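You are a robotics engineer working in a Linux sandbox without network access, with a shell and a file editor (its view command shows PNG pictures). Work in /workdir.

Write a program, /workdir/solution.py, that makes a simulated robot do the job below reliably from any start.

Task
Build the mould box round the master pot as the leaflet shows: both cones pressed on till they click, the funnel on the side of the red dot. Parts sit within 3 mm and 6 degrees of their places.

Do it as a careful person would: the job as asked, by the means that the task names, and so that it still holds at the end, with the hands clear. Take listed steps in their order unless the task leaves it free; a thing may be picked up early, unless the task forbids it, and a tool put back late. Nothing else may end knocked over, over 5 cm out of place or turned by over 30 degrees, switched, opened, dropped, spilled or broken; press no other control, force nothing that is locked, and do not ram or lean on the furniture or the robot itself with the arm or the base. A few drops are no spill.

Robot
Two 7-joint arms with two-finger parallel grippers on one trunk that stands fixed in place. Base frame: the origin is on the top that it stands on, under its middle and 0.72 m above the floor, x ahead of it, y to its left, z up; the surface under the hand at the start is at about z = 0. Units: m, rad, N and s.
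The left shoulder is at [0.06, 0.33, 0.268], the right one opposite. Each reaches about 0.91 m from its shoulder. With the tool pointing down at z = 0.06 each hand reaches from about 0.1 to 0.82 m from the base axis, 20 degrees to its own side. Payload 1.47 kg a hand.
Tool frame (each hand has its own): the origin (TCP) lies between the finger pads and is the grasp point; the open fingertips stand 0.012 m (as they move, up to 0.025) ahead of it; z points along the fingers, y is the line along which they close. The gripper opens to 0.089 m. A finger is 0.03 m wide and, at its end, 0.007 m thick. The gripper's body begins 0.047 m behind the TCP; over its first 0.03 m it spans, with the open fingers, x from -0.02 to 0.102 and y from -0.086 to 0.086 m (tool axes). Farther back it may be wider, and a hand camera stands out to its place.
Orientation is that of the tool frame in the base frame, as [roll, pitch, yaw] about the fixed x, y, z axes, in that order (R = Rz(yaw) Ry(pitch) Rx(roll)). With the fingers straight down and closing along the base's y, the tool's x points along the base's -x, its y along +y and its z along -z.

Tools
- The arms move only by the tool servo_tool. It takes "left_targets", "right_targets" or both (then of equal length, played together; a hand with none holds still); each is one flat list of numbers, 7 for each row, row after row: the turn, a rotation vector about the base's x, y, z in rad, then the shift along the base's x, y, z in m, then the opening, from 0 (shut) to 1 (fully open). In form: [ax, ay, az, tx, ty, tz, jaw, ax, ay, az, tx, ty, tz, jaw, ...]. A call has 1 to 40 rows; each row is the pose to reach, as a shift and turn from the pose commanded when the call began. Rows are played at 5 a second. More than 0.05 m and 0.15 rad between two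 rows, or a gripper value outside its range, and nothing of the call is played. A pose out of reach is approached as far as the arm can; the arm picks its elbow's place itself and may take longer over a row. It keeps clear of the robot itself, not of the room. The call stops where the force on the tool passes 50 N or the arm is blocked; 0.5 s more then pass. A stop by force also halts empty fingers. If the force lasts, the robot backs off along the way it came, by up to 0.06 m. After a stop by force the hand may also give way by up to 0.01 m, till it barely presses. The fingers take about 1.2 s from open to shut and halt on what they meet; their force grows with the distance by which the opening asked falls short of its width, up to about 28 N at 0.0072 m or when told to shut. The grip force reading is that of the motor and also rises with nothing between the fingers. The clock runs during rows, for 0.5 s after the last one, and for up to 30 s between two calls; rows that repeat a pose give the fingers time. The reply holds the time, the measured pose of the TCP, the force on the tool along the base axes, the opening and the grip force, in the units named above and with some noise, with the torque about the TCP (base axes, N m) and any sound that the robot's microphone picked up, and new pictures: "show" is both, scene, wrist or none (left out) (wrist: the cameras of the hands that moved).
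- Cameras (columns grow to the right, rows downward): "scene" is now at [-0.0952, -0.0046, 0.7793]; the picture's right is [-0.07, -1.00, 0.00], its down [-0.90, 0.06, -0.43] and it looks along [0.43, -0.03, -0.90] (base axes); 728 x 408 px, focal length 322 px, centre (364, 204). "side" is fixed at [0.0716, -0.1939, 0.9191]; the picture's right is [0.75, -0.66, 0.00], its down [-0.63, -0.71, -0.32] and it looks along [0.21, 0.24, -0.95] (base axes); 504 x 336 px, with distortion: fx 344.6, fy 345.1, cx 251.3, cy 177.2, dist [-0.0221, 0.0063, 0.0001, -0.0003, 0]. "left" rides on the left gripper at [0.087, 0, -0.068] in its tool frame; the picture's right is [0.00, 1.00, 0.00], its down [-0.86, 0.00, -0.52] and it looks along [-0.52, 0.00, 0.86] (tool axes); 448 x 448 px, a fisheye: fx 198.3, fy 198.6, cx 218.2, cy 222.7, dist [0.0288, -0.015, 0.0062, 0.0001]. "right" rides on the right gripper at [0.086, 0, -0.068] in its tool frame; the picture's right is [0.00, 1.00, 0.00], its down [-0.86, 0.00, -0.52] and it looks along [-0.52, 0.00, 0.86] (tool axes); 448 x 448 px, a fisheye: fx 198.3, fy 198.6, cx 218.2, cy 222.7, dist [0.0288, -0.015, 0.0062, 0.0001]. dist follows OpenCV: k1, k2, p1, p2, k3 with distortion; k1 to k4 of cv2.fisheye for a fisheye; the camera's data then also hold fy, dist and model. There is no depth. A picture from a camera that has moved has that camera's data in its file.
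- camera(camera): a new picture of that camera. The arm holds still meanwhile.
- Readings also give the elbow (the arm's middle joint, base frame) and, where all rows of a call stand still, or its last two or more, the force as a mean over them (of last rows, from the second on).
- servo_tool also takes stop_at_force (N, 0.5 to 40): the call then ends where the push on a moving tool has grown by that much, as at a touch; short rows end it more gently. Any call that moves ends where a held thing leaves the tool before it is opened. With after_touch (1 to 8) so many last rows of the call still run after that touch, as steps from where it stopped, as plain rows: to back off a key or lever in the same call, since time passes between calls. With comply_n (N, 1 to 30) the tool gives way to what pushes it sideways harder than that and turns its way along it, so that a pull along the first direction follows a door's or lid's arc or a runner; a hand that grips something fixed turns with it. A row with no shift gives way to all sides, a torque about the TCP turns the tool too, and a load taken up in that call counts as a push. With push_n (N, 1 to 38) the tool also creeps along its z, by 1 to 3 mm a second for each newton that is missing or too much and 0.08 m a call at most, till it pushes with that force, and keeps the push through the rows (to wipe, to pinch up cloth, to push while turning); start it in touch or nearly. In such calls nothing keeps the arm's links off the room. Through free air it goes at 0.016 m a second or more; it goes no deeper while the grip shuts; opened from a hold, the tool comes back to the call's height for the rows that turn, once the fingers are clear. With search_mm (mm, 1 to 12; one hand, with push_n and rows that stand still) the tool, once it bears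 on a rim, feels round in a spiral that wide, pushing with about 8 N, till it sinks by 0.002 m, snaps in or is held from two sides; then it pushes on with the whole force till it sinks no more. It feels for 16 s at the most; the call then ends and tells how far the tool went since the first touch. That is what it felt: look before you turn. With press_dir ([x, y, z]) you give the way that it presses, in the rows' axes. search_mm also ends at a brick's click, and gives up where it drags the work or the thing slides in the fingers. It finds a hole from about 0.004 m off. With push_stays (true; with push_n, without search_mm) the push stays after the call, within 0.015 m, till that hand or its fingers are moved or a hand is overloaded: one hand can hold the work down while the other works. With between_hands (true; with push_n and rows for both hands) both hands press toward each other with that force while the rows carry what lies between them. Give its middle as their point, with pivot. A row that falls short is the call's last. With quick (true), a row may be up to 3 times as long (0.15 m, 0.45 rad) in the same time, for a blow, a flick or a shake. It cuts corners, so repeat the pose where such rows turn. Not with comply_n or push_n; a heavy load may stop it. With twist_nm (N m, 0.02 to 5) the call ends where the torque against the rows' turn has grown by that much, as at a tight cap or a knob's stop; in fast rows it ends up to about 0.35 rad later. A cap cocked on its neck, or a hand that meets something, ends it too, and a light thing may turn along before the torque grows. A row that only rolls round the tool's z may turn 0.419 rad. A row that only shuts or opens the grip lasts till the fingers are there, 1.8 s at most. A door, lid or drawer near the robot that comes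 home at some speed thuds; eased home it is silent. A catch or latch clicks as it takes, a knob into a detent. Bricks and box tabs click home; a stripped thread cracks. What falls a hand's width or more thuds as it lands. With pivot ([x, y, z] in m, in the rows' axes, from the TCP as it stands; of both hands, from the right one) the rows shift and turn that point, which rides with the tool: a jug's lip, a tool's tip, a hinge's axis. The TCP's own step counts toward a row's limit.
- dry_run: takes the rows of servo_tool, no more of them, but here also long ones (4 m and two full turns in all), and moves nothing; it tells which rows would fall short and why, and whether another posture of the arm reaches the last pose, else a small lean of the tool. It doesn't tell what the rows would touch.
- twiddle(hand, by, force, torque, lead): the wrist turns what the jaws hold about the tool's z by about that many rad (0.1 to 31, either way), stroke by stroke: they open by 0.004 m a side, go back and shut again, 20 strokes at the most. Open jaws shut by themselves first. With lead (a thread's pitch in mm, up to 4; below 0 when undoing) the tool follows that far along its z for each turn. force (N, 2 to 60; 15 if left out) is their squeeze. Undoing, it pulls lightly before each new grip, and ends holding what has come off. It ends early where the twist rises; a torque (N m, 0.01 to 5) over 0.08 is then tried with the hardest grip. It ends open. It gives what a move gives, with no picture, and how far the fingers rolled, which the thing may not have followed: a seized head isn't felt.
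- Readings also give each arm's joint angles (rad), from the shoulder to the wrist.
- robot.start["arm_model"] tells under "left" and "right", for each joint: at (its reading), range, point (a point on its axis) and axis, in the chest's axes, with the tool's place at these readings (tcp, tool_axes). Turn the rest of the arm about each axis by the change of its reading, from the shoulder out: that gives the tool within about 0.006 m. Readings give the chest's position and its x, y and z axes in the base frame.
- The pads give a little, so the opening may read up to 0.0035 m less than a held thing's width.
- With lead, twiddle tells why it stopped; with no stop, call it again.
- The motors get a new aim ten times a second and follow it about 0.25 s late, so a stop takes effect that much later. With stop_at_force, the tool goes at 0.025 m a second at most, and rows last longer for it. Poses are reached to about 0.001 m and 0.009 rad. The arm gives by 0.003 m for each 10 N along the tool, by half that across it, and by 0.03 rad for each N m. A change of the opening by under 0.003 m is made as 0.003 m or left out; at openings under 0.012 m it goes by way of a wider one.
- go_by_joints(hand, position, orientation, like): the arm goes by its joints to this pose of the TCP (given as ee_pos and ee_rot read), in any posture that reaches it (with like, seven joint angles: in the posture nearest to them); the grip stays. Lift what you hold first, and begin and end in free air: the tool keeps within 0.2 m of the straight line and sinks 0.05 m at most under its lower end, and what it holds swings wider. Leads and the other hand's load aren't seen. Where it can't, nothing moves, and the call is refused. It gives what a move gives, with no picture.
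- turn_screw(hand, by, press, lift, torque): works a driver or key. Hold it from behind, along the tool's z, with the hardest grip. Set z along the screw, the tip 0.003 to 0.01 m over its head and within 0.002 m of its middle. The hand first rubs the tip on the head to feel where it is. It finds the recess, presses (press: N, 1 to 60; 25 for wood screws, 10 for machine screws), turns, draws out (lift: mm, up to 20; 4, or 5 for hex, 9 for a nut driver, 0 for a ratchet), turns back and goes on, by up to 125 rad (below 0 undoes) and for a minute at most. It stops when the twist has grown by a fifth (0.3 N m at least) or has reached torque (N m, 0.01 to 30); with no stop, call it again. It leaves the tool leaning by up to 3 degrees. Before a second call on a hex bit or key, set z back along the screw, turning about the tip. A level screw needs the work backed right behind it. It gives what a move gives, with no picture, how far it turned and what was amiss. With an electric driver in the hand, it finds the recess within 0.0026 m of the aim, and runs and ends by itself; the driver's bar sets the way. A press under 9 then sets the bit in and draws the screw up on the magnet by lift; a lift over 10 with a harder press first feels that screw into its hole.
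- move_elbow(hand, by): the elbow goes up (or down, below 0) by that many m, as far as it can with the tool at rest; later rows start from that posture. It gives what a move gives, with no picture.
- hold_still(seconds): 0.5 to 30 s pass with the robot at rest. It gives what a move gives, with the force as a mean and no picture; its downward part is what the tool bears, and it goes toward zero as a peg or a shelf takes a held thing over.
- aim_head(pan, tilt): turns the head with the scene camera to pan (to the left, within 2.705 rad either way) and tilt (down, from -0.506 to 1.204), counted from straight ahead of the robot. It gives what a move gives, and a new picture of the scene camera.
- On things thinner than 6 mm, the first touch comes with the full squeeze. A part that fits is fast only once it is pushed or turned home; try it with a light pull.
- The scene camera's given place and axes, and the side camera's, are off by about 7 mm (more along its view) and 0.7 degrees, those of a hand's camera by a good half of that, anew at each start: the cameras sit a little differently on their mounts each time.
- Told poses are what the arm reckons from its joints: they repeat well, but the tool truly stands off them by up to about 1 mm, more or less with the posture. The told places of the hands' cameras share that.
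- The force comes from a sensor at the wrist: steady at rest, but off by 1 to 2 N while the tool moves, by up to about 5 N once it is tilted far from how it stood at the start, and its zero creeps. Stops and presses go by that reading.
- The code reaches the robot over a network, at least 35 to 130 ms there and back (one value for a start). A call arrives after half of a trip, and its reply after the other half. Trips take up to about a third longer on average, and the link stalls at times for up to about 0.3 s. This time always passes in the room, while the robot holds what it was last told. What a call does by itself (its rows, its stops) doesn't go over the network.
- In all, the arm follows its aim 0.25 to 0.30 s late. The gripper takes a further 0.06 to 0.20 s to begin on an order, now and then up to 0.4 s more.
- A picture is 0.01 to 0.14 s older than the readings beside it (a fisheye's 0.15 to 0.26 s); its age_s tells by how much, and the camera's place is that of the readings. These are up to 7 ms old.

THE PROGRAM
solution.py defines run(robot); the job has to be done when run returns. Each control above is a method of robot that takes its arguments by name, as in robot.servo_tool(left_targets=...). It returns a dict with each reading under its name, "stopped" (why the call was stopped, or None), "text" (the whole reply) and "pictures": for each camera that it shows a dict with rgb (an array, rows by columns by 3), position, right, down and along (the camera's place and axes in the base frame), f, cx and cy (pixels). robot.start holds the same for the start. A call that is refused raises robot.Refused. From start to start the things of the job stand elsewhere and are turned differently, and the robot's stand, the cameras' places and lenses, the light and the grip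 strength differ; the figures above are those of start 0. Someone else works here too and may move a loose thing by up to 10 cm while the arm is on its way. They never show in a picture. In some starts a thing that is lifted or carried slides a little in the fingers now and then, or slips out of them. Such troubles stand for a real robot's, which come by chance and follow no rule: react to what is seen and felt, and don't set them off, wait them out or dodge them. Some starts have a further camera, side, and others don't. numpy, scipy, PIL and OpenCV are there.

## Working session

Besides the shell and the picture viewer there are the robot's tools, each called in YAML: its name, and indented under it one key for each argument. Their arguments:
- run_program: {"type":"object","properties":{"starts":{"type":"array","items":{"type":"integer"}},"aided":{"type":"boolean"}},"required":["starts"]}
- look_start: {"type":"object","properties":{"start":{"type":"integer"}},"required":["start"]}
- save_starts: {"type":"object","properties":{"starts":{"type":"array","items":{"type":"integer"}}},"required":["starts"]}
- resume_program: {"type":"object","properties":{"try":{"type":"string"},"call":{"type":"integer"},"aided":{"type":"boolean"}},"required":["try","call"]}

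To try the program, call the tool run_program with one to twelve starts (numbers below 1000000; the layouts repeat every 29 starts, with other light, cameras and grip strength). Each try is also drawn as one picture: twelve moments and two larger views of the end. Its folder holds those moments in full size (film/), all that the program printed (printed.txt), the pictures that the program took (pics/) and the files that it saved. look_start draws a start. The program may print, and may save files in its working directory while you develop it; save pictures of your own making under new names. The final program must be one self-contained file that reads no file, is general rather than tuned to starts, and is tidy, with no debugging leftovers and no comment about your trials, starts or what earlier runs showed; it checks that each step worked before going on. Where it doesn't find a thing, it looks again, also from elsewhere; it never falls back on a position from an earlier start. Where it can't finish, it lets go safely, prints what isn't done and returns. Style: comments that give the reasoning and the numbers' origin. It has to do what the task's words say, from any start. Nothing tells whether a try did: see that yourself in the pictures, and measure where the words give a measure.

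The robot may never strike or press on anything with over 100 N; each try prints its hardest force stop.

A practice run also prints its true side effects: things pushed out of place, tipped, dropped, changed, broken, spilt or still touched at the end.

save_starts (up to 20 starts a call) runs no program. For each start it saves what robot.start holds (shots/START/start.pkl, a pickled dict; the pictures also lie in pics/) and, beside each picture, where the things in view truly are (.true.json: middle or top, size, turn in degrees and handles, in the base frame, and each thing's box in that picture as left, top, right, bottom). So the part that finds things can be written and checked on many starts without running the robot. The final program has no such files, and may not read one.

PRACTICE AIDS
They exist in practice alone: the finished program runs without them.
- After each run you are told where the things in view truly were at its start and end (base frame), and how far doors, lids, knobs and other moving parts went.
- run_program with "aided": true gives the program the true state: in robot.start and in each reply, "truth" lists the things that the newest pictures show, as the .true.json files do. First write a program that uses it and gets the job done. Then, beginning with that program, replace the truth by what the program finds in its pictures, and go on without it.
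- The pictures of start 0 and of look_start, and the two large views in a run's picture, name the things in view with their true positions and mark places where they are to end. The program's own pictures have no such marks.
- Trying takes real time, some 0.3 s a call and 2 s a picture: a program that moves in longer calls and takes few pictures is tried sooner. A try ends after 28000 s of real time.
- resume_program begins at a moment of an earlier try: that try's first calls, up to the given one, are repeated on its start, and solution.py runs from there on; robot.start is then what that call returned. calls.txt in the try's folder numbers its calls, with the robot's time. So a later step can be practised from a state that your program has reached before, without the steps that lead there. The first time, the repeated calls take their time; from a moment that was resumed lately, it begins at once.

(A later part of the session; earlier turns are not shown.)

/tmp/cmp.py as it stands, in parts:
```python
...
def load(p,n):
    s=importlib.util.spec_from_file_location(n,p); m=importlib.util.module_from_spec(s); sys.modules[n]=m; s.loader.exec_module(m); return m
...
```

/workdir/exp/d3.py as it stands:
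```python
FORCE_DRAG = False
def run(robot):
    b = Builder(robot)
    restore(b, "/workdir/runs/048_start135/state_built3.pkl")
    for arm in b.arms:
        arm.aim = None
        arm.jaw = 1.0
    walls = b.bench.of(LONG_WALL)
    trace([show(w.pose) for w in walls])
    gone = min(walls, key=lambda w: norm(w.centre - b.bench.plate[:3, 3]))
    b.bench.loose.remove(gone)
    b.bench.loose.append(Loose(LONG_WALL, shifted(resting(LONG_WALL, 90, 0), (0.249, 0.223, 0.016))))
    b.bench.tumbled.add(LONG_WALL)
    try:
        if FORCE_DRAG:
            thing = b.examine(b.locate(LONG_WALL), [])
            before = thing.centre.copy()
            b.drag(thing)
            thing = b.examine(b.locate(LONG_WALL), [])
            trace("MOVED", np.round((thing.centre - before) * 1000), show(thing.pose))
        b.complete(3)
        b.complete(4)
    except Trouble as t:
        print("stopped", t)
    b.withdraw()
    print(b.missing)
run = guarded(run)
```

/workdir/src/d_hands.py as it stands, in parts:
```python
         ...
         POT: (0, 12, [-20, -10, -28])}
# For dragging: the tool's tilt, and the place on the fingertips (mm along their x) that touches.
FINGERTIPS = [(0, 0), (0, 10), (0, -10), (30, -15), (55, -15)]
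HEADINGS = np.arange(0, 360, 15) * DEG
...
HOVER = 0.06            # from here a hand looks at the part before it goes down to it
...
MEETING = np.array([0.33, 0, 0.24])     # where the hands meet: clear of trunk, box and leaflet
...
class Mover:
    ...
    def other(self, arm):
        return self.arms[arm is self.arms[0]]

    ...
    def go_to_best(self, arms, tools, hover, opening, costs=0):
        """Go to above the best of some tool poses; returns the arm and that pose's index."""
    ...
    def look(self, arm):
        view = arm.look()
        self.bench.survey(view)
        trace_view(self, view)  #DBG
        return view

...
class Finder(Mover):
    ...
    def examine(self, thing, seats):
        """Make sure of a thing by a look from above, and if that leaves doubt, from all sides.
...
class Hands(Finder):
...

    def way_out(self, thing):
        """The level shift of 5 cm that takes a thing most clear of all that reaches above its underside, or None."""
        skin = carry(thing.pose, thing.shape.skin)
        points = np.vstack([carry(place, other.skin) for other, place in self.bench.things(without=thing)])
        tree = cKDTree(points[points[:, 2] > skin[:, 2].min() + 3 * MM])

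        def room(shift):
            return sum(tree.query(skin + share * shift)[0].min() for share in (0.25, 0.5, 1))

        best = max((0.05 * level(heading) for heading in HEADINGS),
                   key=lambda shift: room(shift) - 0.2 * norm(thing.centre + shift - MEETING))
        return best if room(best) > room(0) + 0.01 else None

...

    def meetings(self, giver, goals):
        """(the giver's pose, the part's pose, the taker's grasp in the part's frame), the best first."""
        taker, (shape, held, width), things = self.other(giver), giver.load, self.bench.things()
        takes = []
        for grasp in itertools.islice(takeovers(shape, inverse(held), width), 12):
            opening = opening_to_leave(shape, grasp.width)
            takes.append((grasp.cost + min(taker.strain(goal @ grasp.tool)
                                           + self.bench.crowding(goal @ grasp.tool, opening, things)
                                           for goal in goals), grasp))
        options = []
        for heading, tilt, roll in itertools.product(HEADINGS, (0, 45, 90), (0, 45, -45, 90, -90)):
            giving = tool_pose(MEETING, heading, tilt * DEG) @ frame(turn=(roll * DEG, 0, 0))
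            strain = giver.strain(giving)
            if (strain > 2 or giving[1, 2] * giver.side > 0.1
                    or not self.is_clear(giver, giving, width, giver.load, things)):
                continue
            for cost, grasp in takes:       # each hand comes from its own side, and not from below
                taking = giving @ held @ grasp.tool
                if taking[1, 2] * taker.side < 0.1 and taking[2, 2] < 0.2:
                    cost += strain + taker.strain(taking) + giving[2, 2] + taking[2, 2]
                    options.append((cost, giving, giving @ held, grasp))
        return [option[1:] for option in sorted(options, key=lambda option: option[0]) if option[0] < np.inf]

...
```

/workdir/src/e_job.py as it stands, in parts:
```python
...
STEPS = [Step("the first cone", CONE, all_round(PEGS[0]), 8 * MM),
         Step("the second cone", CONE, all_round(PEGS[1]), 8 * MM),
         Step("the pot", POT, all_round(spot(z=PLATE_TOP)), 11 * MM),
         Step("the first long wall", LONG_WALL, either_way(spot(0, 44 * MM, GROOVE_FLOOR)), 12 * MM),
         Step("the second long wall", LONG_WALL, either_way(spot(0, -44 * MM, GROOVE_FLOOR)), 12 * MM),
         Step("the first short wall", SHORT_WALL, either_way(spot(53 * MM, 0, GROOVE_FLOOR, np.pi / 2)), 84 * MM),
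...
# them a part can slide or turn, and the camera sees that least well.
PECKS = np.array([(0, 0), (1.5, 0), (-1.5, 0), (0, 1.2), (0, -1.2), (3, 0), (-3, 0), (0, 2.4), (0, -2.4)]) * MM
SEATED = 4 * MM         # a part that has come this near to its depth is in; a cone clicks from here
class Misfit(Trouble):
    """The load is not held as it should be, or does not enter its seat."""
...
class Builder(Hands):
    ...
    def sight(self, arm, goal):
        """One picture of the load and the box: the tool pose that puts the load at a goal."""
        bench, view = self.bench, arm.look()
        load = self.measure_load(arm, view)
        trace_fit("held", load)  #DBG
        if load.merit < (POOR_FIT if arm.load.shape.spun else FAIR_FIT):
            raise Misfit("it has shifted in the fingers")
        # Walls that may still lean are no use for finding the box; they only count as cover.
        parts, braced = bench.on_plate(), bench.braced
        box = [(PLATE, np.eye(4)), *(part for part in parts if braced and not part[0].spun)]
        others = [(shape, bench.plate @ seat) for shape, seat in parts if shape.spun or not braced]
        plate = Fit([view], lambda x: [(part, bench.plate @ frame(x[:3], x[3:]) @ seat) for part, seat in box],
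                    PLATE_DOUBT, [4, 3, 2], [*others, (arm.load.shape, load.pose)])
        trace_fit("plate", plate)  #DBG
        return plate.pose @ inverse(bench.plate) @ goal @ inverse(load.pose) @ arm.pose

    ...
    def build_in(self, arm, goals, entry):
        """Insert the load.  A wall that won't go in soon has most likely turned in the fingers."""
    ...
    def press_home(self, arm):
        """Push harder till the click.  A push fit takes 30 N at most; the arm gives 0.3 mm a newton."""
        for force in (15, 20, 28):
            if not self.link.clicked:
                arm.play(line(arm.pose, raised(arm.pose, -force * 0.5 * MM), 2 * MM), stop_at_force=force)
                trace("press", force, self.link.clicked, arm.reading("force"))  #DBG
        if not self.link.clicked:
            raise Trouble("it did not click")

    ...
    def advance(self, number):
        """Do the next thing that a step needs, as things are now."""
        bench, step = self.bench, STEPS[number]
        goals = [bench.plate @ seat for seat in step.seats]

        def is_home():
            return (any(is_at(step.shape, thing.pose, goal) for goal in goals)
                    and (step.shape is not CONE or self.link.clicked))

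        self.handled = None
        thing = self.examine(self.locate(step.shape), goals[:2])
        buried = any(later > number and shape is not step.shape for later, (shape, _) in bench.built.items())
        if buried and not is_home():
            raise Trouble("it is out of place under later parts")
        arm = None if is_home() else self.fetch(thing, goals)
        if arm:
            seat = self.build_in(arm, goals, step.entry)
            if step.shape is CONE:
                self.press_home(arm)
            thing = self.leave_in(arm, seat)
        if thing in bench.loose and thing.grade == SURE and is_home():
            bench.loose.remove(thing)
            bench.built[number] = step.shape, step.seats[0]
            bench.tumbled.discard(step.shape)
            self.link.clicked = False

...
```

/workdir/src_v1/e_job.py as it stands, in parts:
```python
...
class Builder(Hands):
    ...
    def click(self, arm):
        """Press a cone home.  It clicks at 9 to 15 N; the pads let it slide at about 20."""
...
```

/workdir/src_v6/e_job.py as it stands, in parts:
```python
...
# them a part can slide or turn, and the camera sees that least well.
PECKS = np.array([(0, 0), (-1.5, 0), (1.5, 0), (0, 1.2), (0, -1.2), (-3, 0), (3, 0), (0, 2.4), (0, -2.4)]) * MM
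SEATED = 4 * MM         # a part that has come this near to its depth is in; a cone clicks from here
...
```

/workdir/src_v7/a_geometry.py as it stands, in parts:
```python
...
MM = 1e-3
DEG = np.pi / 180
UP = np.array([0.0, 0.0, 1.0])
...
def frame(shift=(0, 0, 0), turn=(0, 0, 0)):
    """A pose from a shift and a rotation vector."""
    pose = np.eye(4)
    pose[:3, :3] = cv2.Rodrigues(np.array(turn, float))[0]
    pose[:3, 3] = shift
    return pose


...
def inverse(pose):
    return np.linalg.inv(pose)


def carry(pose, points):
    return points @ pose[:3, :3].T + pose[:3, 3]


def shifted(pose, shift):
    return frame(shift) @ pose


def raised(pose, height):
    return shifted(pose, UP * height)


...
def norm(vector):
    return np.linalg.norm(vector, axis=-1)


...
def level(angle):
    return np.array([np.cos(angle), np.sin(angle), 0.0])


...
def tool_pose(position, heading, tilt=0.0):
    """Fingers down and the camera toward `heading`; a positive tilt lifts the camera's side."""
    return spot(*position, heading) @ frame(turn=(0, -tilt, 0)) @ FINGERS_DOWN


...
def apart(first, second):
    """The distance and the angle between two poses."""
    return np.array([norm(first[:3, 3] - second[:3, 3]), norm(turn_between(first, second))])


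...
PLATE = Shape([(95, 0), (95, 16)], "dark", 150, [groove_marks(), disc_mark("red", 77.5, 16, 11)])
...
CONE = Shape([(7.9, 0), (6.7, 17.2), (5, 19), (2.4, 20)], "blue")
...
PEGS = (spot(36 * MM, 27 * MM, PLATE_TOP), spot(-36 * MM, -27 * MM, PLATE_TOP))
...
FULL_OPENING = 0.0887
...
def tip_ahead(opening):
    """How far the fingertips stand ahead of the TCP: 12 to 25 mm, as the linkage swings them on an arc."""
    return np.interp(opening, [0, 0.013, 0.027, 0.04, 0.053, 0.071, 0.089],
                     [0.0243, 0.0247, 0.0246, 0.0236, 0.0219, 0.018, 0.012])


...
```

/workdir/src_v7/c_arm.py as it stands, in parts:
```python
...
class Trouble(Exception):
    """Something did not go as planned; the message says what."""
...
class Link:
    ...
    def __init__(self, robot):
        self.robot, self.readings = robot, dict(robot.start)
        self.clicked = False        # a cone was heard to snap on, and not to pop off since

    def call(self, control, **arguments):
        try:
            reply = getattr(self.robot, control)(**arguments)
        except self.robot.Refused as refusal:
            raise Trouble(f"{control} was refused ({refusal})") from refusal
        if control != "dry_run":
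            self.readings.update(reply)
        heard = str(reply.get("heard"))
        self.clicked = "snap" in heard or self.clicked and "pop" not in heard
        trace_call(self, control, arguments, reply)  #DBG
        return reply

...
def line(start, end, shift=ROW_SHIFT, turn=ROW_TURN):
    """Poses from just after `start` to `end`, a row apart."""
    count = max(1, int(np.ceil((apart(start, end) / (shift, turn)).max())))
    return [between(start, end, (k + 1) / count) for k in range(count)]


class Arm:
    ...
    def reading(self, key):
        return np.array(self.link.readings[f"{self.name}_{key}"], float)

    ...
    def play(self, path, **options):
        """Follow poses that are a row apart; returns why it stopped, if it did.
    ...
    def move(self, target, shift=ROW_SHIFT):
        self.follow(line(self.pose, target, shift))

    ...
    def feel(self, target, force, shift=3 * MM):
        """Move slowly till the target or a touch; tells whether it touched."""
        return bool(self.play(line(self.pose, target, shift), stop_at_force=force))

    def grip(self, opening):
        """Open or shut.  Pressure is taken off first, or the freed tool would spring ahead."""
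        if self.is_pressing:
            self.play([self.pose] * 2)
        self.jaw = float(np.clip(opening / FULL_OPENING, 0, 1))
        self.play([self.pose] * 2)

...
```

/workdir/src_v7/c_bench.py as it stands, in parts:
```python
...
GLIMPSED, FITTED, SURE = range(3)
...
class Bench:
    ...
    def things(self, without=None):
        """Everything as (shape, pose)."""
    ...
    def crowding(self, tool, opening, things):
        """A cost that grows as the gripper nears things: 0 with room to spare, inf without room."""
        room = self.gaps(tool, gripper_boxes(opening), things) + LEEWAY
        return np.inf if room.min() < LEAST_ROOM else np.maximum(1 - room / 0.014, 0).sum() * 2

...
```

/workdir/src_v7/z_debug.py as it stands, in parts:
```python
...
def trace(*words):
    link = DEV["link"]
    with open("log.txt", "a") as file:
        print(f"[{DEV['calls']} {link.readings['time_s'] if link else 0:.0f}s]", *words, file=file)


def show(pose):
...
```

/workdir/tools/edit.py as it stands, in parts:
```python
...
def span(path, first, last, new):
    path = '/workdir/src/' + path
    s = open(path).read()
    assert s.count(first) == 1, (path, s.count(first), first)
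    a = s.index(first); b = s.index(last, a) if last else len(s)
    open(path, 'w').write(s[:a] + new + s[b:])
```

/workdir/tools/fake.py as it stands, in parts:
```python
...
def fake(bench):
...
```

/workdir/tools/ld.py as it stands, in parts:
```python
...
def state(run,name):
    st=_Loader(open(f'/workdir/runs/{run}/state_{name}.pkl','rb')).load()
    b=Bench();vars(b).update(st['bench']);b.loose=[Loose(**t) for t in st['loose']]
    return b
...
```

```bash
cd /workdir && grep -l "pop" runs/*/log.txt | head; grep -h -B6 "'pop'" runs/0[345]*/log.txt | cut -c1-200 | head -60; grep -ho "'heard': '[^']*'" runs/0[345]*/log.txt | sort | uniq -c; grep -h -A1 "press " runs/052_start14*/log.txt | cut -c1-160 | head -30
```

```text
runs/056_start135/log.txt
[208 364s]    0 picks
[208 364s] no plan: refused 0
[208 364s]    44 picks
[209 364s] plan right pick [228 177  31] h66 t0 open 89 place None refused 0
[212 381s]    fit found: x [-0.6 -1.  -0.8 -3.6 -3.9  4.1] swell -0.5 merit 0.76 n 128
[219 390s] gripped 84.0 of 84; off [-0.3 -0.1  0.4] F [ 0.3 -0.3  0.4]
[220 391s]    reply: None {'heard': 'pop'}
      1 'heard': 'pop'
    211 'heard': 'snap'
      9 'heard': 'thud'
      1 'heard': 'thud, thud'
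[103 167s] press 15 False [-4.6  5.5 14.6]
[104 168s]    reply: None {'heard': 'snap'}
[104 168s] press 20 True [-5.3  6.6 17.6]
[110 174s]    fit seated: x [ 0.1  0.2  0.   0.1 -0.4  0. ] swell 0.0 merit 0.94 n 36
--
[160 240s] press 15 True [-0.2 -0.4 -2. ]
[165 244s]    fit seated: x [-0.2  0.1  0.1  0.3 -0.  -0. ] swell 0.1 merit 0.95 n 36
--
[81 119s] press 15 False [ 1.8 -1.1  0.3]
[82 121s]    reply: stopped in row 6 (right hand): the force on the tool changed by as much as was asked; the commanded pose now lies on the row's line, as far 
[82 121s] press 20 True [-0.1 -3.4  1.5]
[87 125s]    fit seated: x [-0.1 -0.2  0.  -0.4  0.2 -0. ] swell 0.1 merit 0.96 n 34
--
[146 222s] press 15 True [-0.7  0.6  1.4]
[151 226s]    fit seated: x [ 0.   0.1  0.  -0.1  0.6  0. ] swell 0.1 merit 0.90 n 35
--
[84 128s] press 15 False [ 0.2 -4.4  7. ]
[85 130s]    reply: None {'heard': 'snap'}
[85 130s] press 20 True [-4.3 -7.4 19.3]
[91 136s]    fit seated: x [ 0.4 -0.5  0.4 -0.8  0.7 -0. ] swell 0.2 merit 0.92 n 34
--
[166 247s] press 15 True [ 0.9 -0.6 -1.6]
[171 251s]    fit seated: x [ 0.3 -0.7  0.4 -1.   0.9 -0. ] swell 0.1 merit 0.93 n 35
--
[89 148s] press 15 False [-0.6  0.8  1.7]
[90 150s]    reply: stopped in row 6 (left hand): the force on the tool changed by as much as was asked; the commanded pose now lies on the row's line, as far a
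[90 150s] press 20 True [-0.1  0.6  0.2]
[95 154s]    fit seated: x [-0.3  0.1  0.2  0.4  0.2 -0. ] swell 0.1 merit 0.93 n 35
--
[175 277s] press 15 False [-1.4  1.1  2.9]
```

```bash
cd /workdir && python3 - <<'E'
from tools.edit import *
span('d_hands.py','''    def way_out(self, thing):''','''    def meetings(self, giver, goals):''','''    def touch(self, point, onward, others):
        """Lay the shut fingertips on a point, so that a shift onward clears some things; returns the arm."""
        tools, costs = [], []
        for heading, (tilt, pad) in itertools.product(HEADINGS, FINGERTIPS):
            tools.append(tool_pose(point + UP * 3 * MM, heading, tilt * DEG) @ frame((-pad * MM, 0, -tip_ahead(0))))
            costs.append(tilt / 30 + abs(pad) / 15 + self.bench.crowding(shifted(tools[-1], onward), 0, others))
        arm, k = self.go_to_best(self.arms, tools, 0.04, 0, costs)
        arm.feel(raised(tools[k], -8 * MM), 2, MM)
        trace("TOUCH", arm.name, show(tools[k]), np.round((arm.pose - tools[k])[:3, 3] * 1000, 1), arm.reading("force"))  #DBG
        return arm

    def drag(self, thing):
        """Draw a thing that can't be taken 5 cm out into the open, under the fingertips."""
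        others, skin = self.bench.things(without=thing), carry(thing.pose, thing.shape.skin)
        points = np.vstack([carry(place, other.skin) for other, place in others])
        obstacles = cKDTree(points[points[:, 2] > skin[:, 2].min() + 3 * MM])

        def room(shift):
            return sum(obstacles.query(skin + share * shift)[0].min() for share in (0.25, 0.5, 1))

        shift = max((0.05 * level(heading) for heading in HEADINGS),
                    key=lambda shift: room(shift) - 0.2 * norm(thing.centre + shift - MEETING))
        if room(shift) < room(0) + 5 * MM:
            raise Trouble("no way to take it was found")
        top = skin[skin[:, 2] > skin[:, 2].max() - MM]
        arm = self.touch(top[norm(top - top.mean(0)).argmin()], shift, others)
        thing.pose, thing.grade, self.handled = shifted(thing.pose, shift), GLIMPSED, thing.shape
        self.bench.tumbled.add(thing.shape)
        arm.play(line(arm.pose, shifted(arm.pose, shift), 5 * MM), push_n=4, press_dir=[0, 0, -1])
        trace("DRAGGED", np.round(shift * 1000), arm.reading("force"))  #DBG
        arm.aim = None      # the push has changed the commanded pose
        arm.move(raised(arm.pose, HOVER))
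        arm.grip(FULL_OPENING)
        self.look(arm)

''')
sub('d_hands.py','# For dragging: the tool','# To touch a part: the tool')
sub('c_arm.py','''        self.clicked = False        # a cone was heard to snap on, and not to pop off since
''','''        self.clicked = False        # a cone was heard to snap on, and not to pop off since
        self.popped = False         # one was heard to pop off, and none to snap on since
''')
sub('c_arm.py','''        heard = str(reply.get("heard"))
        self.clicked = "snap" in heard or self.clicked and "pop" not in heard
''','''        heard = str(reply.get("heard"))
        if "snap" in heard or "pop" in heard:
            self.clicked, self.popped = "snap" in heard, "snap" not in heard
''')
sub('e_job.py','''        """Push harder till the click.  A push fit takes 30 N at most; the arm gives 0.3 mm a newton."""''',
'''        """Push harder till a click; tells if it came.  A push fit takes 30 N at most, the arm gives 0.3 mm a newton."""''')
sub('e_job.py','''        if not self.link.clicked:
            raise Trouble("it did not click")

''','''        return self.link.clicked

    def press_again(self):
        """Something has knocked a cone loose: press on those that are built in, till one clicks."""
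        bench = self.bench
        for shape, seat in bench.built.values():
            if shape is CONE and self.link.popped:
                with contextlib.suppress(Trouble):
                    arm = self.touch(carry(bench.plate @ seat, UP * CONE.high[2]), np.zeros(3), bench.things())
                    self.press_home(arm)
                    arm.move(raised(arm.pose, HOVER))
        self.link.clicked = False

''')
sub('e_job.py','''            if step.shape is CONE:
                self.press_home(arm)
''','''            if step.shape is CONE and not self.press_home(arm):
                raise Trouble("it did not click")
''')
E
./build.sh exp/d3.py; cat > /tmp/p.py <<'E'
import sys; sys.path[:0]=['/workdir/tools']
from fake import *
for name in ('built2','built3','built4','built5','built6'):
    b=fake(state('052_start146',name)); bench=b.bench
    for seat in PEGS:
        point=carry(bench.plate@seat,UP*CONE.high[2]); ok=[]
        for heading,(tilt,pad) in itertools.product(HEADINGS,FINGERTIPS):
            tool=tool_pose(point+UP*3*MM,heading,tilt*DEG)@frame((-pad*MM,0,-tip_ahead(0)))
            c=bench.crowding(tool,0,bench.things())
            if c<np.inf: ok.append((round(c,1),round(heading/DEG),tilt,pad))
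        print(name,len(ok),sorted(ok)[:4])
E
python3 /tmp/p.py
```

```text
built2 114 [(np.float64(1.7), 0, 30, -15), (np.float64(1.7), 0, 55, -15), (np.float64(1.7), 15, 30, -15), (np.float64(1.7), 15, 55, -15)]
built2 111 [(np.float64(1.7), 0, 30, -15), (np.float64(1.7), 15, 30, -15), (np.float64(1.7), 15, 55, -15), (np.float64(1.7), 30, 30, -15)]
built3 78 [(np.float64(1.7), 105, 55, -15), (np.float64(1.7), 120, 55, -15), (np.float64(1.7), 285, 30, -15), (np.float64(1.7), 300, 30, -15)]
built3 75 [(np.float64(1.7), 105, 30, -15), (np.float64(1.7), 120, 30, -15), (np.float64(1.7), 135, 30, -15), (np.float64(1.7), 150, 30, -15)]
built4 0 []
built4 72 [(np.float64(1.8), 0, 0, 10), (np.float64(1.8), 75, 0, -10), (np.float64(1.8), 90, 0, -10), (np.float64(1.8), 105, 0, -10)]
built5 0 []
built5 0 []
built6 0 []
built6 0 []
```

```bash
cd /workdir && python3 - <<'E'
from tools.edit import *
sub('e_job.py','''                    arm.move(raised(arm.pose, HOVER))
        self.link.clicked = False
''','''                    arm.move(raised(arm.pose, HOVER))
        if self.link.popped:
            print("A cone was heard to come loose, and could not be made to click again.")
        self.link.clicked = self.link.popped = False
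''')
sub('e_job.py','''        self.handled = None
        thing = self.examine(''','''        self.handled = None
        if self.link.popped and step.shape is not CONE:
            self.press_again()
        thing = self.examine(''')
sub('e_job.py','''        if arm:
            seat = self.build_in(''','''        if arm and self.link.popped and step.shape is not CONE:     # a wall would bar the way to the cone
            raise Trouble("a cone has come loose")
        if arm:
            seat = self.build_in(''')
E
./build.sh exp/d3.py
```

```text
(no output)
```

resume_program:
  try: "048_start135"
  call: 221
  aided: true

```text
start 135: the program ran to its end; ended at 762 s after 306 calls; force stops 0; side effects: none; picture: runs/057_start135/film.png
truly, at the start (base frame, m): master pot middle [0.097, 0.071, 0.024], turned -16.0 degrees; long wall middle [0.207, 0.315, 0.046], turned -90.0 degrees; short wall middle [0.317, 0.315, 0.046], turned -90.0 degrees; long wall middle [0.262, 0.315, 0.046], turned -90.0 degrees; short wall middle [0.372, 0.315, 0.046], turned -90.0 degrees; pouring bridge middle [0.393, -0.016, 0.012], turned 48.0 degrees; weight pin middle [0.105, -0.107, 0.01], turned 59.0 degrees; small funnel middle [0.137, 0.167, 0.021], turned -18.0 degrees; register cone middle [0.381, -0.136, 0.007], turned -36.0 degrees; register cone middle [0.283, -0.226, 0.007], turned -149.0 degrees; mould box leaflet middle [0.568, 0.131, 0.128], turned -91.0 degrees
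truly, at the end (base frame, m): master pot middle [0.288, 0.1, 0.04], turned -49.0 degrees; long wall middle [0.243, 0.1, 0.046], turned -90.0 degrees; short wall middle [0.317, 0.315, 0.046], turned -90.0 degrees; long wall middle [0.331, 0.1, 0.046], turned -90.0 degrees; short wall middle [0.372, 0.315, 0.046], turned -90.0 degrees; pouring bridge middle [0.349, -0.063, 0.012], turned 48.0 degrees; weight pin middle [0.105, -0.107, 0.01], turned 59.0 degrees; small funnel middle [0.137, 0.167, 0.021], turned -18.0 degrees; register cone middle [0.314, 0.064, 0.026], turned -60.0 degrees; register cone middle [0.26, 0.136, 0.026], turned 126.0 degrees; spiral plate middle [0.246, -0.798, 0.013], turned -100.0 degrees
[5, 6, 7, 8, 9]
finished, real 433s
```

```bash
cd /workdir && cut -c1-220 runs/057_start135/log.txt | sed -n 8,70p
```

```text
[208 363s] map LONG_WALL[249 223] l90 y156 g2 e[0 0 1] ; all: BFHLP
[208 363s]    0 picks
[208 363s] no plan: refused 0
[208 363s]    44 picks
[209 363s] plan right pick [229 178  31] h66 t-0 open 89 place None refused 0
[212 380s]    fit found: x [-0.4 -0.6 -0.7 -5.7 -4.   1.8] swell -0.6 merit 0.71 n 128
[219 389s] gripped 84.3 of 84; off [-0.4 -0.4 -0. ] F [0.3 0.  0.2]
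[220 390s]    reply: None {'heard': 'pop'}
[220 390s]    route vias 0 rows 20 top 0.240
[224 398s] meeting [330   0 240] x[1. 0. 0.] z[ 0.    0.71 -0.71] [380  37 260] x[ 1.    0.01 -0.  ] z[ 0.   -0.71 -0.7 ]
[229 404s]    fit handed: x [-0.   1.1 -0.2 -1.9 -6.   4.1] swell -0.6 merit 0.59 n 237
[236 413s] gripped 5.9 of 6; off [ 0.2  0.1 -0.4] F [-1.4  0.3  0.9]
[239 417s] TROUBLE a cone has come loose
[242 418s]    fit sure: x [ 0.  -0.1  0.   0.   0.  -1.6] swell -0.6 merit 0.53 n 133
[242 418s] map PIN[137 263] l90 y-94 g1 e[ 32 370   0] | LONG_WALL[117 314] l0 y111 g0 | BRIDGE[346 -62] l0 y47 g2 e[-3  1  0] ; all: BFHLP
[245 424s] park right [-0.145 -0.613  0.103  2.29   0.063  1.463 -0.07 ]
[246 427s]    route vias 1 rows 33 top 0.288
[250 436s]    fit held: x [-0.6  0.   0.1  3.2  2.5  0.5  0. ] swell 0.1 merit 0.62 n 76
[250 436s]    fit plate: x [0.6 1.6 0.6 0.2 0.9 1. ] swell -0.1 merit 0.69 n 39
[253 438s]    fit held: x [-0.8  0.1 -0.4  1.6  0.6  0.4 -0. ] swell -0.0 merit 0.61 n 75
[253 438s]    fit plate: x [ 1.2 -0.8 -1.7 -1.6 -0.9 16.9] swell -0.6 merit 0.27 n 39
[257 442s] DEPTH LONG_WALL 3 N [ 0.8 -0.4 14.3]
[258 443s] DEPTH LONG_WALL 10 N [-0.3 -0.7 13.8]
[258 443s] CAUGHT LONG_WALL [-0.3 -0.7 13.8]
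[261 444s]    fit held: x [-0.8  0.1 -0.6  0.8  1.   1.2 -0. ] swell -0.1 merit 0.65 n 75
[261 444s]    fit plate: x [ 0.   2.   0.4 -0.   0.4  0.8] swell 0.0 merit 0.70 n 42
[265 448s] DEPTH LONG_WALL 3 N [-0.1 -0.2 11.8]
[266 450s] DEPTH LONG_WALL 10 N [ 0.8 -0.4 11.5]
[266 450s] CAUGHT LONG_WALL [ 0.8 -1.9 11.5]
[269 451s]    fit held: x [-0.6  0.1 -0.7  3.5  2.6 -0.5 -0. ] swell 0.0 merit 0.65 n 75
[269 451s]    fit plate: x [ 1.2 -0.4 -1.3 -1.8 -1.2 15.5] swell -0.5 merit 0.46 n 34
[273 455s] DEPTH LONG_WALL 3 N [-0.  -1.  13.5]
[274 456s] DEPTH LONG_WALL 10 N [-0.  -0.6 13.5]
[274 456s] CAUGHT LONG_WALL [-0.   0.9 13.5]
[277 458s]    fit held: x [-1.2  0.  -0.5  0.8 -0.7  0.2 -0. ] swell 0.0 merit 0.63 n 75
[277 458s]    fit plate: x [ 0.2  2.4  0.3 -0.2  0.5  1.6] swell -0.1 merit 0.73 n 41
[281 462s] DEPTH LONG_WALL 3 N [ 0.7 -0.3 11.6]
[282 463s] DEPTH LONG_WALL 10 N [ 0.5 -0.2 11.3]
[282 463s] CAUGHT LONG_WALL [ 1.7 -0.2 11.3]
[285 465s]    fit held: x [ 0.   0.2 -2.   1.6  0.9 -0.7 -0. ] swell -0.3 merit 0.61 n 75
[285 465s]    fit plate: x [-0.3  3.3  0.2  0.4  0.7 -8.9] swell 0.0 merit 0.43 n 48
[289 468s] DEPTH LONG_WALL 3 N [ 0.2  0.2 13.1]
[290 470s] DEPTH LONG_WALL 10 N [ 0.3 -0.1 13. ]
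[290 470s] CAUGHT LONG_WALL [-0.9 -0.1 13. ]
[293 472s]    fit held: x [-0.5  0.2 -1.3  2.2  0.4 -0.3 -0. ] swell -0.1 merit 0.66 n 75
[293 472s]    fit plate: x [ 0.4  3.4 -0.2 -0.8 -0.3 -5.9] swell -0.2 merit 0.50 n 48
[297 475s] DEPTH LONG_WALL 3 N [ 0.2 -0.4 13. ]
[298 476s] DEPTH LONG_WALL 10 N [ 0.1 -1.2 12.9]
[298 476s] CAUGHT LONG_WALL [ 0.1 -4.2 12.9]
[301 478s]    fit held: x [-0.5  0.1 -1.   5.7  1.4  0.8 -0. ] swell 0.1 merit 0.63 n 76
[301 478s]    fit plate: x [-0.1  2.8  0.4 -0.2 -0.1 -3. ] swell 0.1 merit 0.51 n 45
[305 482s] DEPTH LONG_WALL 3 N [ 1.   0.3 12. ]
[306 484s] DEPTH LONG_WALL 10 N [ 1.2  0.1 11.9]
[306 484s] CAUGHT LONG_WALL [ 1.1  3.1 11.9]
[309 485s]    fit held: x [-0.7 -0.  -0.5  1.9  0.   0.9 -0. ] swell -0.0 merit 0.73 n 75
[309 485s]    fit plate: x [-0.2  3.7  0.4 -0.6 -0.3 -7.5] swell 0.1 merit 0.51 n 46
[313 489s] DEPTH LONG_WALL 3 N [-0.4 -0.2 11.8]
[314 490s] DEPTH LONG_WALL 10 N [ 0.1 -0.2 11.3]
[314 490s] CAUGHT LONG_WALL [ 2.5 -0.2 11.3]
[317 492s]    fit held: x [-0.1  0.2 -1.4  4.1  0.3 -2.5 -0. ] swell -0.0 merit 0.62 n 74
[317 492s]    fit plate: x [0.4 2.2 0.5 0.2 0.6 0.1] swell -0.0 merit 0.67 n 35
[321 496s] DEPTH LONG_WALL 3 N [ 0.2  0.2 11.1]
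[322 497s] DEPTH LONG_WALL 10 N [ 0.7  0.7 10.6]
```

```bash
cd /workdir && cut -c1-220 runs/057_start135/log.txt | sed -n 71,140p | grep -v "fit held\|fit plate"
```

```text
[322 497s] CAUGHT LONG_WALL [-1.7  0.7 10.6]
[323 498s]    route vias 0 rows 24 top 0.202
[326 506s] put down [-0.2 -1.1  2.9]
[331 511s]    fit sure: x [ 2.4  0.4 -0.  -0.  -0.   1.9] swell -0.5 merit 0.31 n 43
[331 511s] map LONG_WALL[ 454 -181] l0 y-137 g0 | PIN[ 471 -137] l90 y141 g1 e[366 -30   0] | HOLDER[ 260 -171] l0 y-179 g1 ; all: BFHLLP
[335 527s] TOUCH left [314  64  63] h-30 t0 [ 0.3 -0.7 -2.9] [-0.4  0.4  0.6]
[336 528s] press 15 False [-0.9  0.7  1.9]
[337 530s] press 20 False [-0.8 -0.3  1.5]
[338 532s] press 28 False [-0.9  1.4  2.7]
[339 533s] unwind left [-1.091  0.49   1.909  2.529 -0.611  0.887  0.752]
[341 537s] park left [-1.778  1.086  2.395  2.229 -0.663  1.805  0.775]
[347 559s] TOUCH left [260 136  63] h-30 t0 [-0.4 -0.2 -1.6] [-0.7  0.5  0.2]
[348 560s]    reply: stopped in row 4 (left hand): the force on the tool changed by as much as was asked; the commanded pose now lies on the row's line, as far along as the tool got {'heard': 'snap'}
[348 560s] press 15 True [-0.2  0.5  0.8]
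[351 566s] park left [ 0.023 -0.607 -0.014  2.292 -0.012  1.459  0.016]
[354 572s]    dry: right hand would fall short: row 23, 24, 25, 26, 27, 28, 29, 30 (row 23: the arm would meet the other arm; short by 0.026 m and 0.087 rad; no clear po
[355 572s]    dry: right hand would fall short: row 30, 31, 32, 33, 34 (row 30: the arm would meet the other arm; short by 0.013 m and 0.052 rad; no clear posture reache
[356 572s]    dry: right hand would fall short: row 32, 33, 34, 35, 36 (row 32: the arm would meet the other arm; short by 0.003 m and 0.0 rad; no clear posture reaches 
[357 572s]    dry: right hand would fall short: row 20, 21, 22 (row 20: the arm would meet the other arm; short by 0.029 m and 0.0 rad; no clear posture reaches the last
[358 572s]    dry: right hand would fall short: row 24, 25, 26, 27, 28, 29, 30, 31 (row 24: the arm would meet the other arm; short by 0.004 m and 0.017 rad; no clear po
[359 572s]    dry: right hand would fall short: row 19, 20, 21, 22, 23 (row 19: the arm would meet the other arm; short by 0.005 m and 0.0 rad; no clear posture reaches 
[360 572s]    dry: right hand would fall short: row 17, 18, 19, 20, 21 (row 17: the arm would meet the other arm; short by 0.004 m and 0.017 rad; no clear posture reache
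[361 572s]    dry: right hand would fall short: row 23, 24, 25, 26, 27 (row 23: the arm would meet the other arm; short by 0.005 m and 0.0 rad; no clear posture reaches 
[361 572s] park right [-0.003 -0.607  0.003  2.292  0.     1.461  0.002]
[367 589s] map  ; all: BFHLP
[371 596s] map LONG_WALL[ 438 -189] l0 y-138 g0 | PIN[ 381 -224] l90 y150 g1 e[ 276 -117    0] | HOLDER[ 261 -171] l0 y-179 g1 ; all: BFHLP
[383 609s]    tumbled: [0.5  0.69 0.69 0.5  0.5  0.69] [ 458 -220    2] x[ 0.71  0.71 -0.  ] z[-0.71  0.71  0.03]
[383 609s]    fit tumbled: x [ 1.6  1.4 -0.7 19.3 24.5 23.6] swell -0.6 merit 0.69 n 505
[383 609s] map LONG_WALL[ 428 -190] l88 y135 g2 e[0 0 0] ; all: BFHLP
[383 609s]    0 picks
[383 609s] no plan: refused 0
[383 609s]    148 picks
[383 609s] unwind left [ 0.248  0.956  1.173  1.246 -0.86   1.45  -1.019]
[385 618s] park left [-2.037  0.902  2.461  2.253 -0.517  1.658  0.595]
[388 625s] plan left pick [ 443 -176   17] h-135 t-0 open 89 place None refused 0
[391 633s]    fit found: x [-0.1 -0.8 -0.3  1.1  0.9 -0.9] swell -0.7 merit 0.69 n 119
[398 642s] gripped 84.0 of 84; off [ 0.3 -0.5 -0.3] F [-0.5  0.4  0.2]
[399 643s]    route vias 0 rows 19 top 0.240
[403 651s] meeting [330   0 240] x[ 0.26 -0.97  0.  ] z[-0.68 -0.18 -0.71] [303 -44 259] x[-0.26  0.96  0.01] z[ 0.68  0.19 -0.71]
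[408 660s]    fit handed: x [ -1.1   0.2  -1.1   9.  -32.1  -7.7] swell -0.5 merit 0.55 n 240
[415 669s] gripped 5.9 of 6; off [ 0.4 -0.2 -0.5] F [ 1.  -0.1  0.2]
[420 678s] park left [-0.159 -0.616  0.115  2.292  0.068  1.463 -0.073]
[421 680s]    route vias 0 rows 14 top 0.256
[432 691s] DEPTH LONG_WALL 3 N [ 0.2 -0.3  0.7]
[441 699s]    fit seated: x [ 0.4  0.2 -0.2 50.5  1.9 -6.8] swell -0.3 merit 0.68 n 171
[441 699s]    foot [ 0.4  0.6 -0.1  0.4 -0.3 -0.4] 2
[441 699s] CHECKPOINT built4 real 371s
[441 699s] ===== the second long wall
[441 699s]    312 picks
[442 699s]    dry: right hand would fall short: row 24, 25, 26, 27, 28, 29, 30 (row 24: the arm would meet the other arm; short by 0.023 m and 0.0 rad; no clear posture 
[443 699s]    dry: right hand would fall short: row 15, 16 (row 15: the arm would meet the other arm; short by 0.022 m and 0.0 rad; no clear posture reaches the last pos
[444 699s]    dry: right hand would fall short: row 26, 27, 28, 29, 30, 31, 32 (row 26: the arm would meet the other arm; short by 0.023 m and 0.0 rad; no clear posture 
[446 705s] park right [-0.023 -0.614  0.014  2.297  0.01   1.457 -0.01 ]
[450 710s] plan left pick [207 253  85] h-89 t-30 open 22 place [243  40  85] h-90 t-30 refused 1
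[453 717s]    fit found: x [ 1.2 -5.9  0.  28.2  0.3 49.2] swell 0.6 merit 0.47 n 80
[460 726s] gripped 6.7 of 6; off [ 0.6 -1.   0.5] F [ 3.9 -0.3  0.2]
[461 728s]    route vias 0 rows 10 top 0.150
[472 738s] DEPTH LONG_WALL 3 N [-0.   0.5  9.1]
[473 739s] DEPTH LONG_WALL 10 N [0.1 0.4 9.2]
[473 739s] CAUGHT LONG_WALL [0.1 0.4 9.2]
```

```bash
cd /workdir && for f in runs/0{36,43,44,47,48,50,52}_start*/log.txt; do n=$(grep -c "TROUBLE" $f); c=$(grep -c CAUGHT $f); echo "$f T$n C$c $(grep TROUBLE $f | sed 's/.*TROUBLE //' | cut -c1-38 | sort | uniq -c | tr -s ' ' | tr '\n' ';')"; done | awk '$2!="T0"' | cut -c1-230
```

```text
runs/036_start88/log.txt T1 C1  1 review: the second short wall;
runs/036_start90/log.txt T2 C0  2 it slipped;
runs/036_start91/log.txt T1 C1  1 it slipped;
runs/036_start94/log.txt T1 C1  1 it slipped;
runs/036_start98/log.txt T1 C2  1 it slipped;
runs/043_start100/log.txt T1 C0  1 the fingers did not close on it;
runs/043_start102/log.txt T1 C0  1 it slipped;
runs/043_start103/log.txt T4 C0  4 it slipped;
runs/043_start104/log.txt T1 C0  1 it slipped;
runs/043_start105/log.txt T1 C1  1 it slipped;
runs/043_start107/log.txt T2 C2  2 it slipped;
runs/043_start108/log.txt T5 C0  1 it is not seen in its place; 4 it slipped;
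runs/043_start110/log.txt T1 C0  1 the fingers did not close on it;
runs/043_start99/log.txt T1 C0  1 it slipped;
runs/044_start113/log.txt T1 C2  1 it is not as it was;
runs/044_start114/log.txt T11 C0  1 it slipped; 10 the fingers touched something on the w;
runs/044_start116/log.txt T1 C0  1 the fingers did not close on it;
runs/044_start121/log.txt T2 C1  1 the fingers did not close on it; 1 the fingers touched something on the w;
runs/047_start114/log.txt T12 C1  2 it is not as it was; 1 it slipped; 9 the hands can't meet;
runs/047_start123/log.txt T3 C2  3 it slipped;
runs/047_start125/log.txt T12 C0  12 it is not as it was;
runs/047_start127/log.txt T2 C0  1 it slipped; 1 the fingers did not close on it;
runs/047_start129/log.txt T2 C2  2 it slipped;
runs/047_start131/log.txt T4 C5  1 it slipped; 1 misfit it would not go in; 1 the fingers touched something on the w; 1 the right arm did not get there (stopp;
runs/048_start114/log.txt T5 C5  1 it has shifted in the fingers; 2 it slipped; 1 misfit it hangs lower than it seems to; 1 misfit it has shifted in the fingers;
runs/048_start132/log.txt T2 C5  1 it slipped; 1 misfit it would not go in;
runs/048_start133/log.txt T2 C10  2 misfit it would not go in;
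runs/048_start134/log.txt T12 C0  11 no way to take it was found; 1 the fingers did not close on it;
runs/048_start135/log.txt T10 C0  3 it could not be made out; 3 it is no longer where it was; 1 it is not as it was; 1 it slipped; 1 no way to take it was found; 1 the right arm has no clear way out;
runs/048_start137/log.txt T11 C0  1 it could not be made out; 10 the left arm has no clear way out;
runs/048_start138/log.txt T5 C0  5 it slipped;
runs/050_start21/log.txt T2 C3  1 the fingers did not close on it; 1 the right arm did not get there (stopp;
runs/050_start50/log.txt T2 C3  1 it slipped; 1 the right arm did not get there (stopp;
runs/052_start139/log.txt T1 C6  1 misfit it would not go in;
runs/052_start140/log.txt T1 C0  1 it is not as it was;
runs/052_start142/log.txt T1 C0  1 the right arm did not get there (out o;
runs/052_start145/log.txt T1 C0  1 it slipped;
runs/052_start146/log.txt T1 C2  1 it slipped;
runs/052_start147/log.txt T13 C1  3 it slipped; 10 no way to take it was found;
runs/052_start148/log.txt T1 C1  1 it slipped;
runs/052_start149/log.txt T2 C0  1 it has shifted in the fingers; 1 it slipped;
runs/052_start152/log.txt T1 C2  1 it slipped;
```

```bash
cd /workdir && python3 - <<'E'
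import glob,re
for f in sorted(glob.glob('runs/0*_start*/log.txt')):
    r=int(f.split('/')[1][:3])
    if r not in (36,43,44,47,48,50,52): continue
    seq=[];step=''
    def flush():
        if any('C' in s for s in seq): print(f.split('/')[1],step[:22].ljust(22),plan,' '.join(seq))
    plan=''
    for l in open(f):
        if '=====' in l: flush(); seq=[]; step=l.split('===== ')[1].strip()
        m=re.search(r'plan (\w+) pick.*place \[.*\] (h\S+ t\S+)',l)
        if m: plan=m.group(1)[0]+' '+m.group(2).ljust(11)
        m=re.search(r'DEPTH (\w+) (\d+) N \[(.*)\]',l)
        if m: seq.append(f"{float(m.group(3).split()[2]):.0f}")
        if 'CAUGHT' in l: seq.append('C|')
        if 'regrip' in l: seq.append('REGRIP')
    flush()
E
```

```text
036_start87 the funnel              C| -1
036_start88 the second long wall    5 5 C| 4
036_start91 the first short wall    8 6 C| 16 1
036_start92 the second long wall    10 9 C| 10 0
036_start92 the first short wall    11 10 C| 10 1
036_start94 the first long wall     10 10 C| 1
036_start98 the weight pin          C| C| -1
043_start101 the weight pin         r h-60 t77    C| C| -1
043_start101 the funnel             r h-60 t0     10 10 C| C| -1
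043_start105 the second long wall   l h-90 t-30   9 9 C| 8 -3
043_start107 the weight pin         l h-135 t77   C| C| 0
044_start113 the funnel             r h-60 t-0    C| C| -0
044_start117 the first long wall    l h90 t0      10 10 C| 10 0
044_start119 the weight pin         r h120 t77    C| -0
044_start121 the weight pin         r h135 t77    C| -1
044_start122 the first long wall    l h-90 t0     5 5 C| 7 7 C| 6 -4
044_start122 the funnel             l h60 t-0     C| C| C| C| -0
047_start114 the first cone         r h120 t-0    5 4 C| 3
047_start123 the second short wall  l h-0 t0      10 10 C| 38 11 C| 10 0
047_start128 the second short wall  l h-0 t0      10 10 C| 23 10 C| 10 0
047_start129 the second short wall  r h-0 t0      12 10 C| 39 11 C| 1
047_start130 the first short wall   r h0 t0       11 10 C| 42 42 C| 10 0
047_start130 the second short wall  r h0 t0       11 10 C| 42 42 C| 43 2
047_start131 the second long wall   l h-90 t-30   10 10 C| 10 10 C| 7 6 C| 14 9 C| 14 12 C| REGRIP 0
047_start85 the first short wall   l h0 t0       28 20 C| 29 23 C| 42 42 C| 1
048_start114 the first long wall    r h90 t-0     14 14 C| 12 5 C| 13 13 C| 24 24 C| REGRIP REGRIP 0
048_start114 the second short wall  l h0 t-0      10 9 C| 11 0
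048_start125 the weight pin         r h135 t77    C| C| -0
048_start131 the first long wall    r h90 t20     7 6 C| 9 7 C| 7 2
048_start131 the second short wall  l h-0 t0      7 7 C| 22 1
048_start132 the first long wall    r h90 t6      12 10 C| 11 10 C| 9 8 C| 9 9 C| 10 10 C| REGRIP 0
048_start133 the second long wall   l h90 t-15    11 8 C| 12 6 C| 12 12 C| 14 13 C| 13 13 C| REGRIP 12 11 C| 12 6 C| 11 10 C| 13 12 C| 12 12 C| REGRIP 0
048_start136 the weight pin         l h-135 t77   C| C| -0
048_start85 the funnel             l h-60 t0     C| C| C| 0
050_start21 the second long wall   r h90 t0      10 8 C| 0
050_start21 the weight pin         r h135 t77    C| C| -0
050_start50 the second long wall   r h90 t0      11 9 C| -0
050_start50 the weight pin         r h135 t77    C| C| 0
052_start139 the second long wall   r h-90 t-30   11 6 C| 5 2
052_start139 the first short wall   l h-180 t0    28 15 C| 69 58 C| 38 23 C| 41 40 C| 48 39 C| REGRIP 12 2
052_start146 the second long wall   l h-90 t-15   6 6 C| -4
052_start146 the funnel             r h75 t-15    C| -1
052_start147 the second short wall  l h-0 t-0     11 10 C| 5 0
052_start148 the second long wall   l h-90 t-15   7 7 C| 6 -5
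052_start152 the weight pin         r h120 t84    C| C| -1
```

```bash
cd /workdir && python3 - <<'E'
from tools.edit import *
sub('e_job.py','''            raise Misfit("it has shifted in the fingers")
''','''            raise Misfit("it has shifted in the fingers")
        if apart(goal, bench.plate)[0] > PLATE.radius:      # from the rack, the plate is no guide
            return goal @ inverse(load.pose) @ arm.pose
''')
sub('e_job.py','[(0, 0), (1.5, 0), (-1.5, 0), (0, 1.2), (0, -1.2), (3, 0), (-3, 0),','[(0, 0), (-1.5, 0), (1.5, 0), (0, 1.2), (0, -1.2), (-3, 0), (3, 0),')
E
python3 - <<'E'
import sys; sys.path[:0]=['/workdir/tools']
from ld import *
print(PLATE.radius, [round(norm(s.seats[0][:3,3]),3) for s in STEPS])
E
./build.sh exp/full.py
```

```text
0.12130127781684742 [np.float64(0.048), np.float64(0.048), np.float64(0.016), np.float64(0.044), np.float64(0.044), np.float64(0.053), np.float64(0.053), np.float64(0.072), np.float64(0.064), np.float64(0.091)]
```

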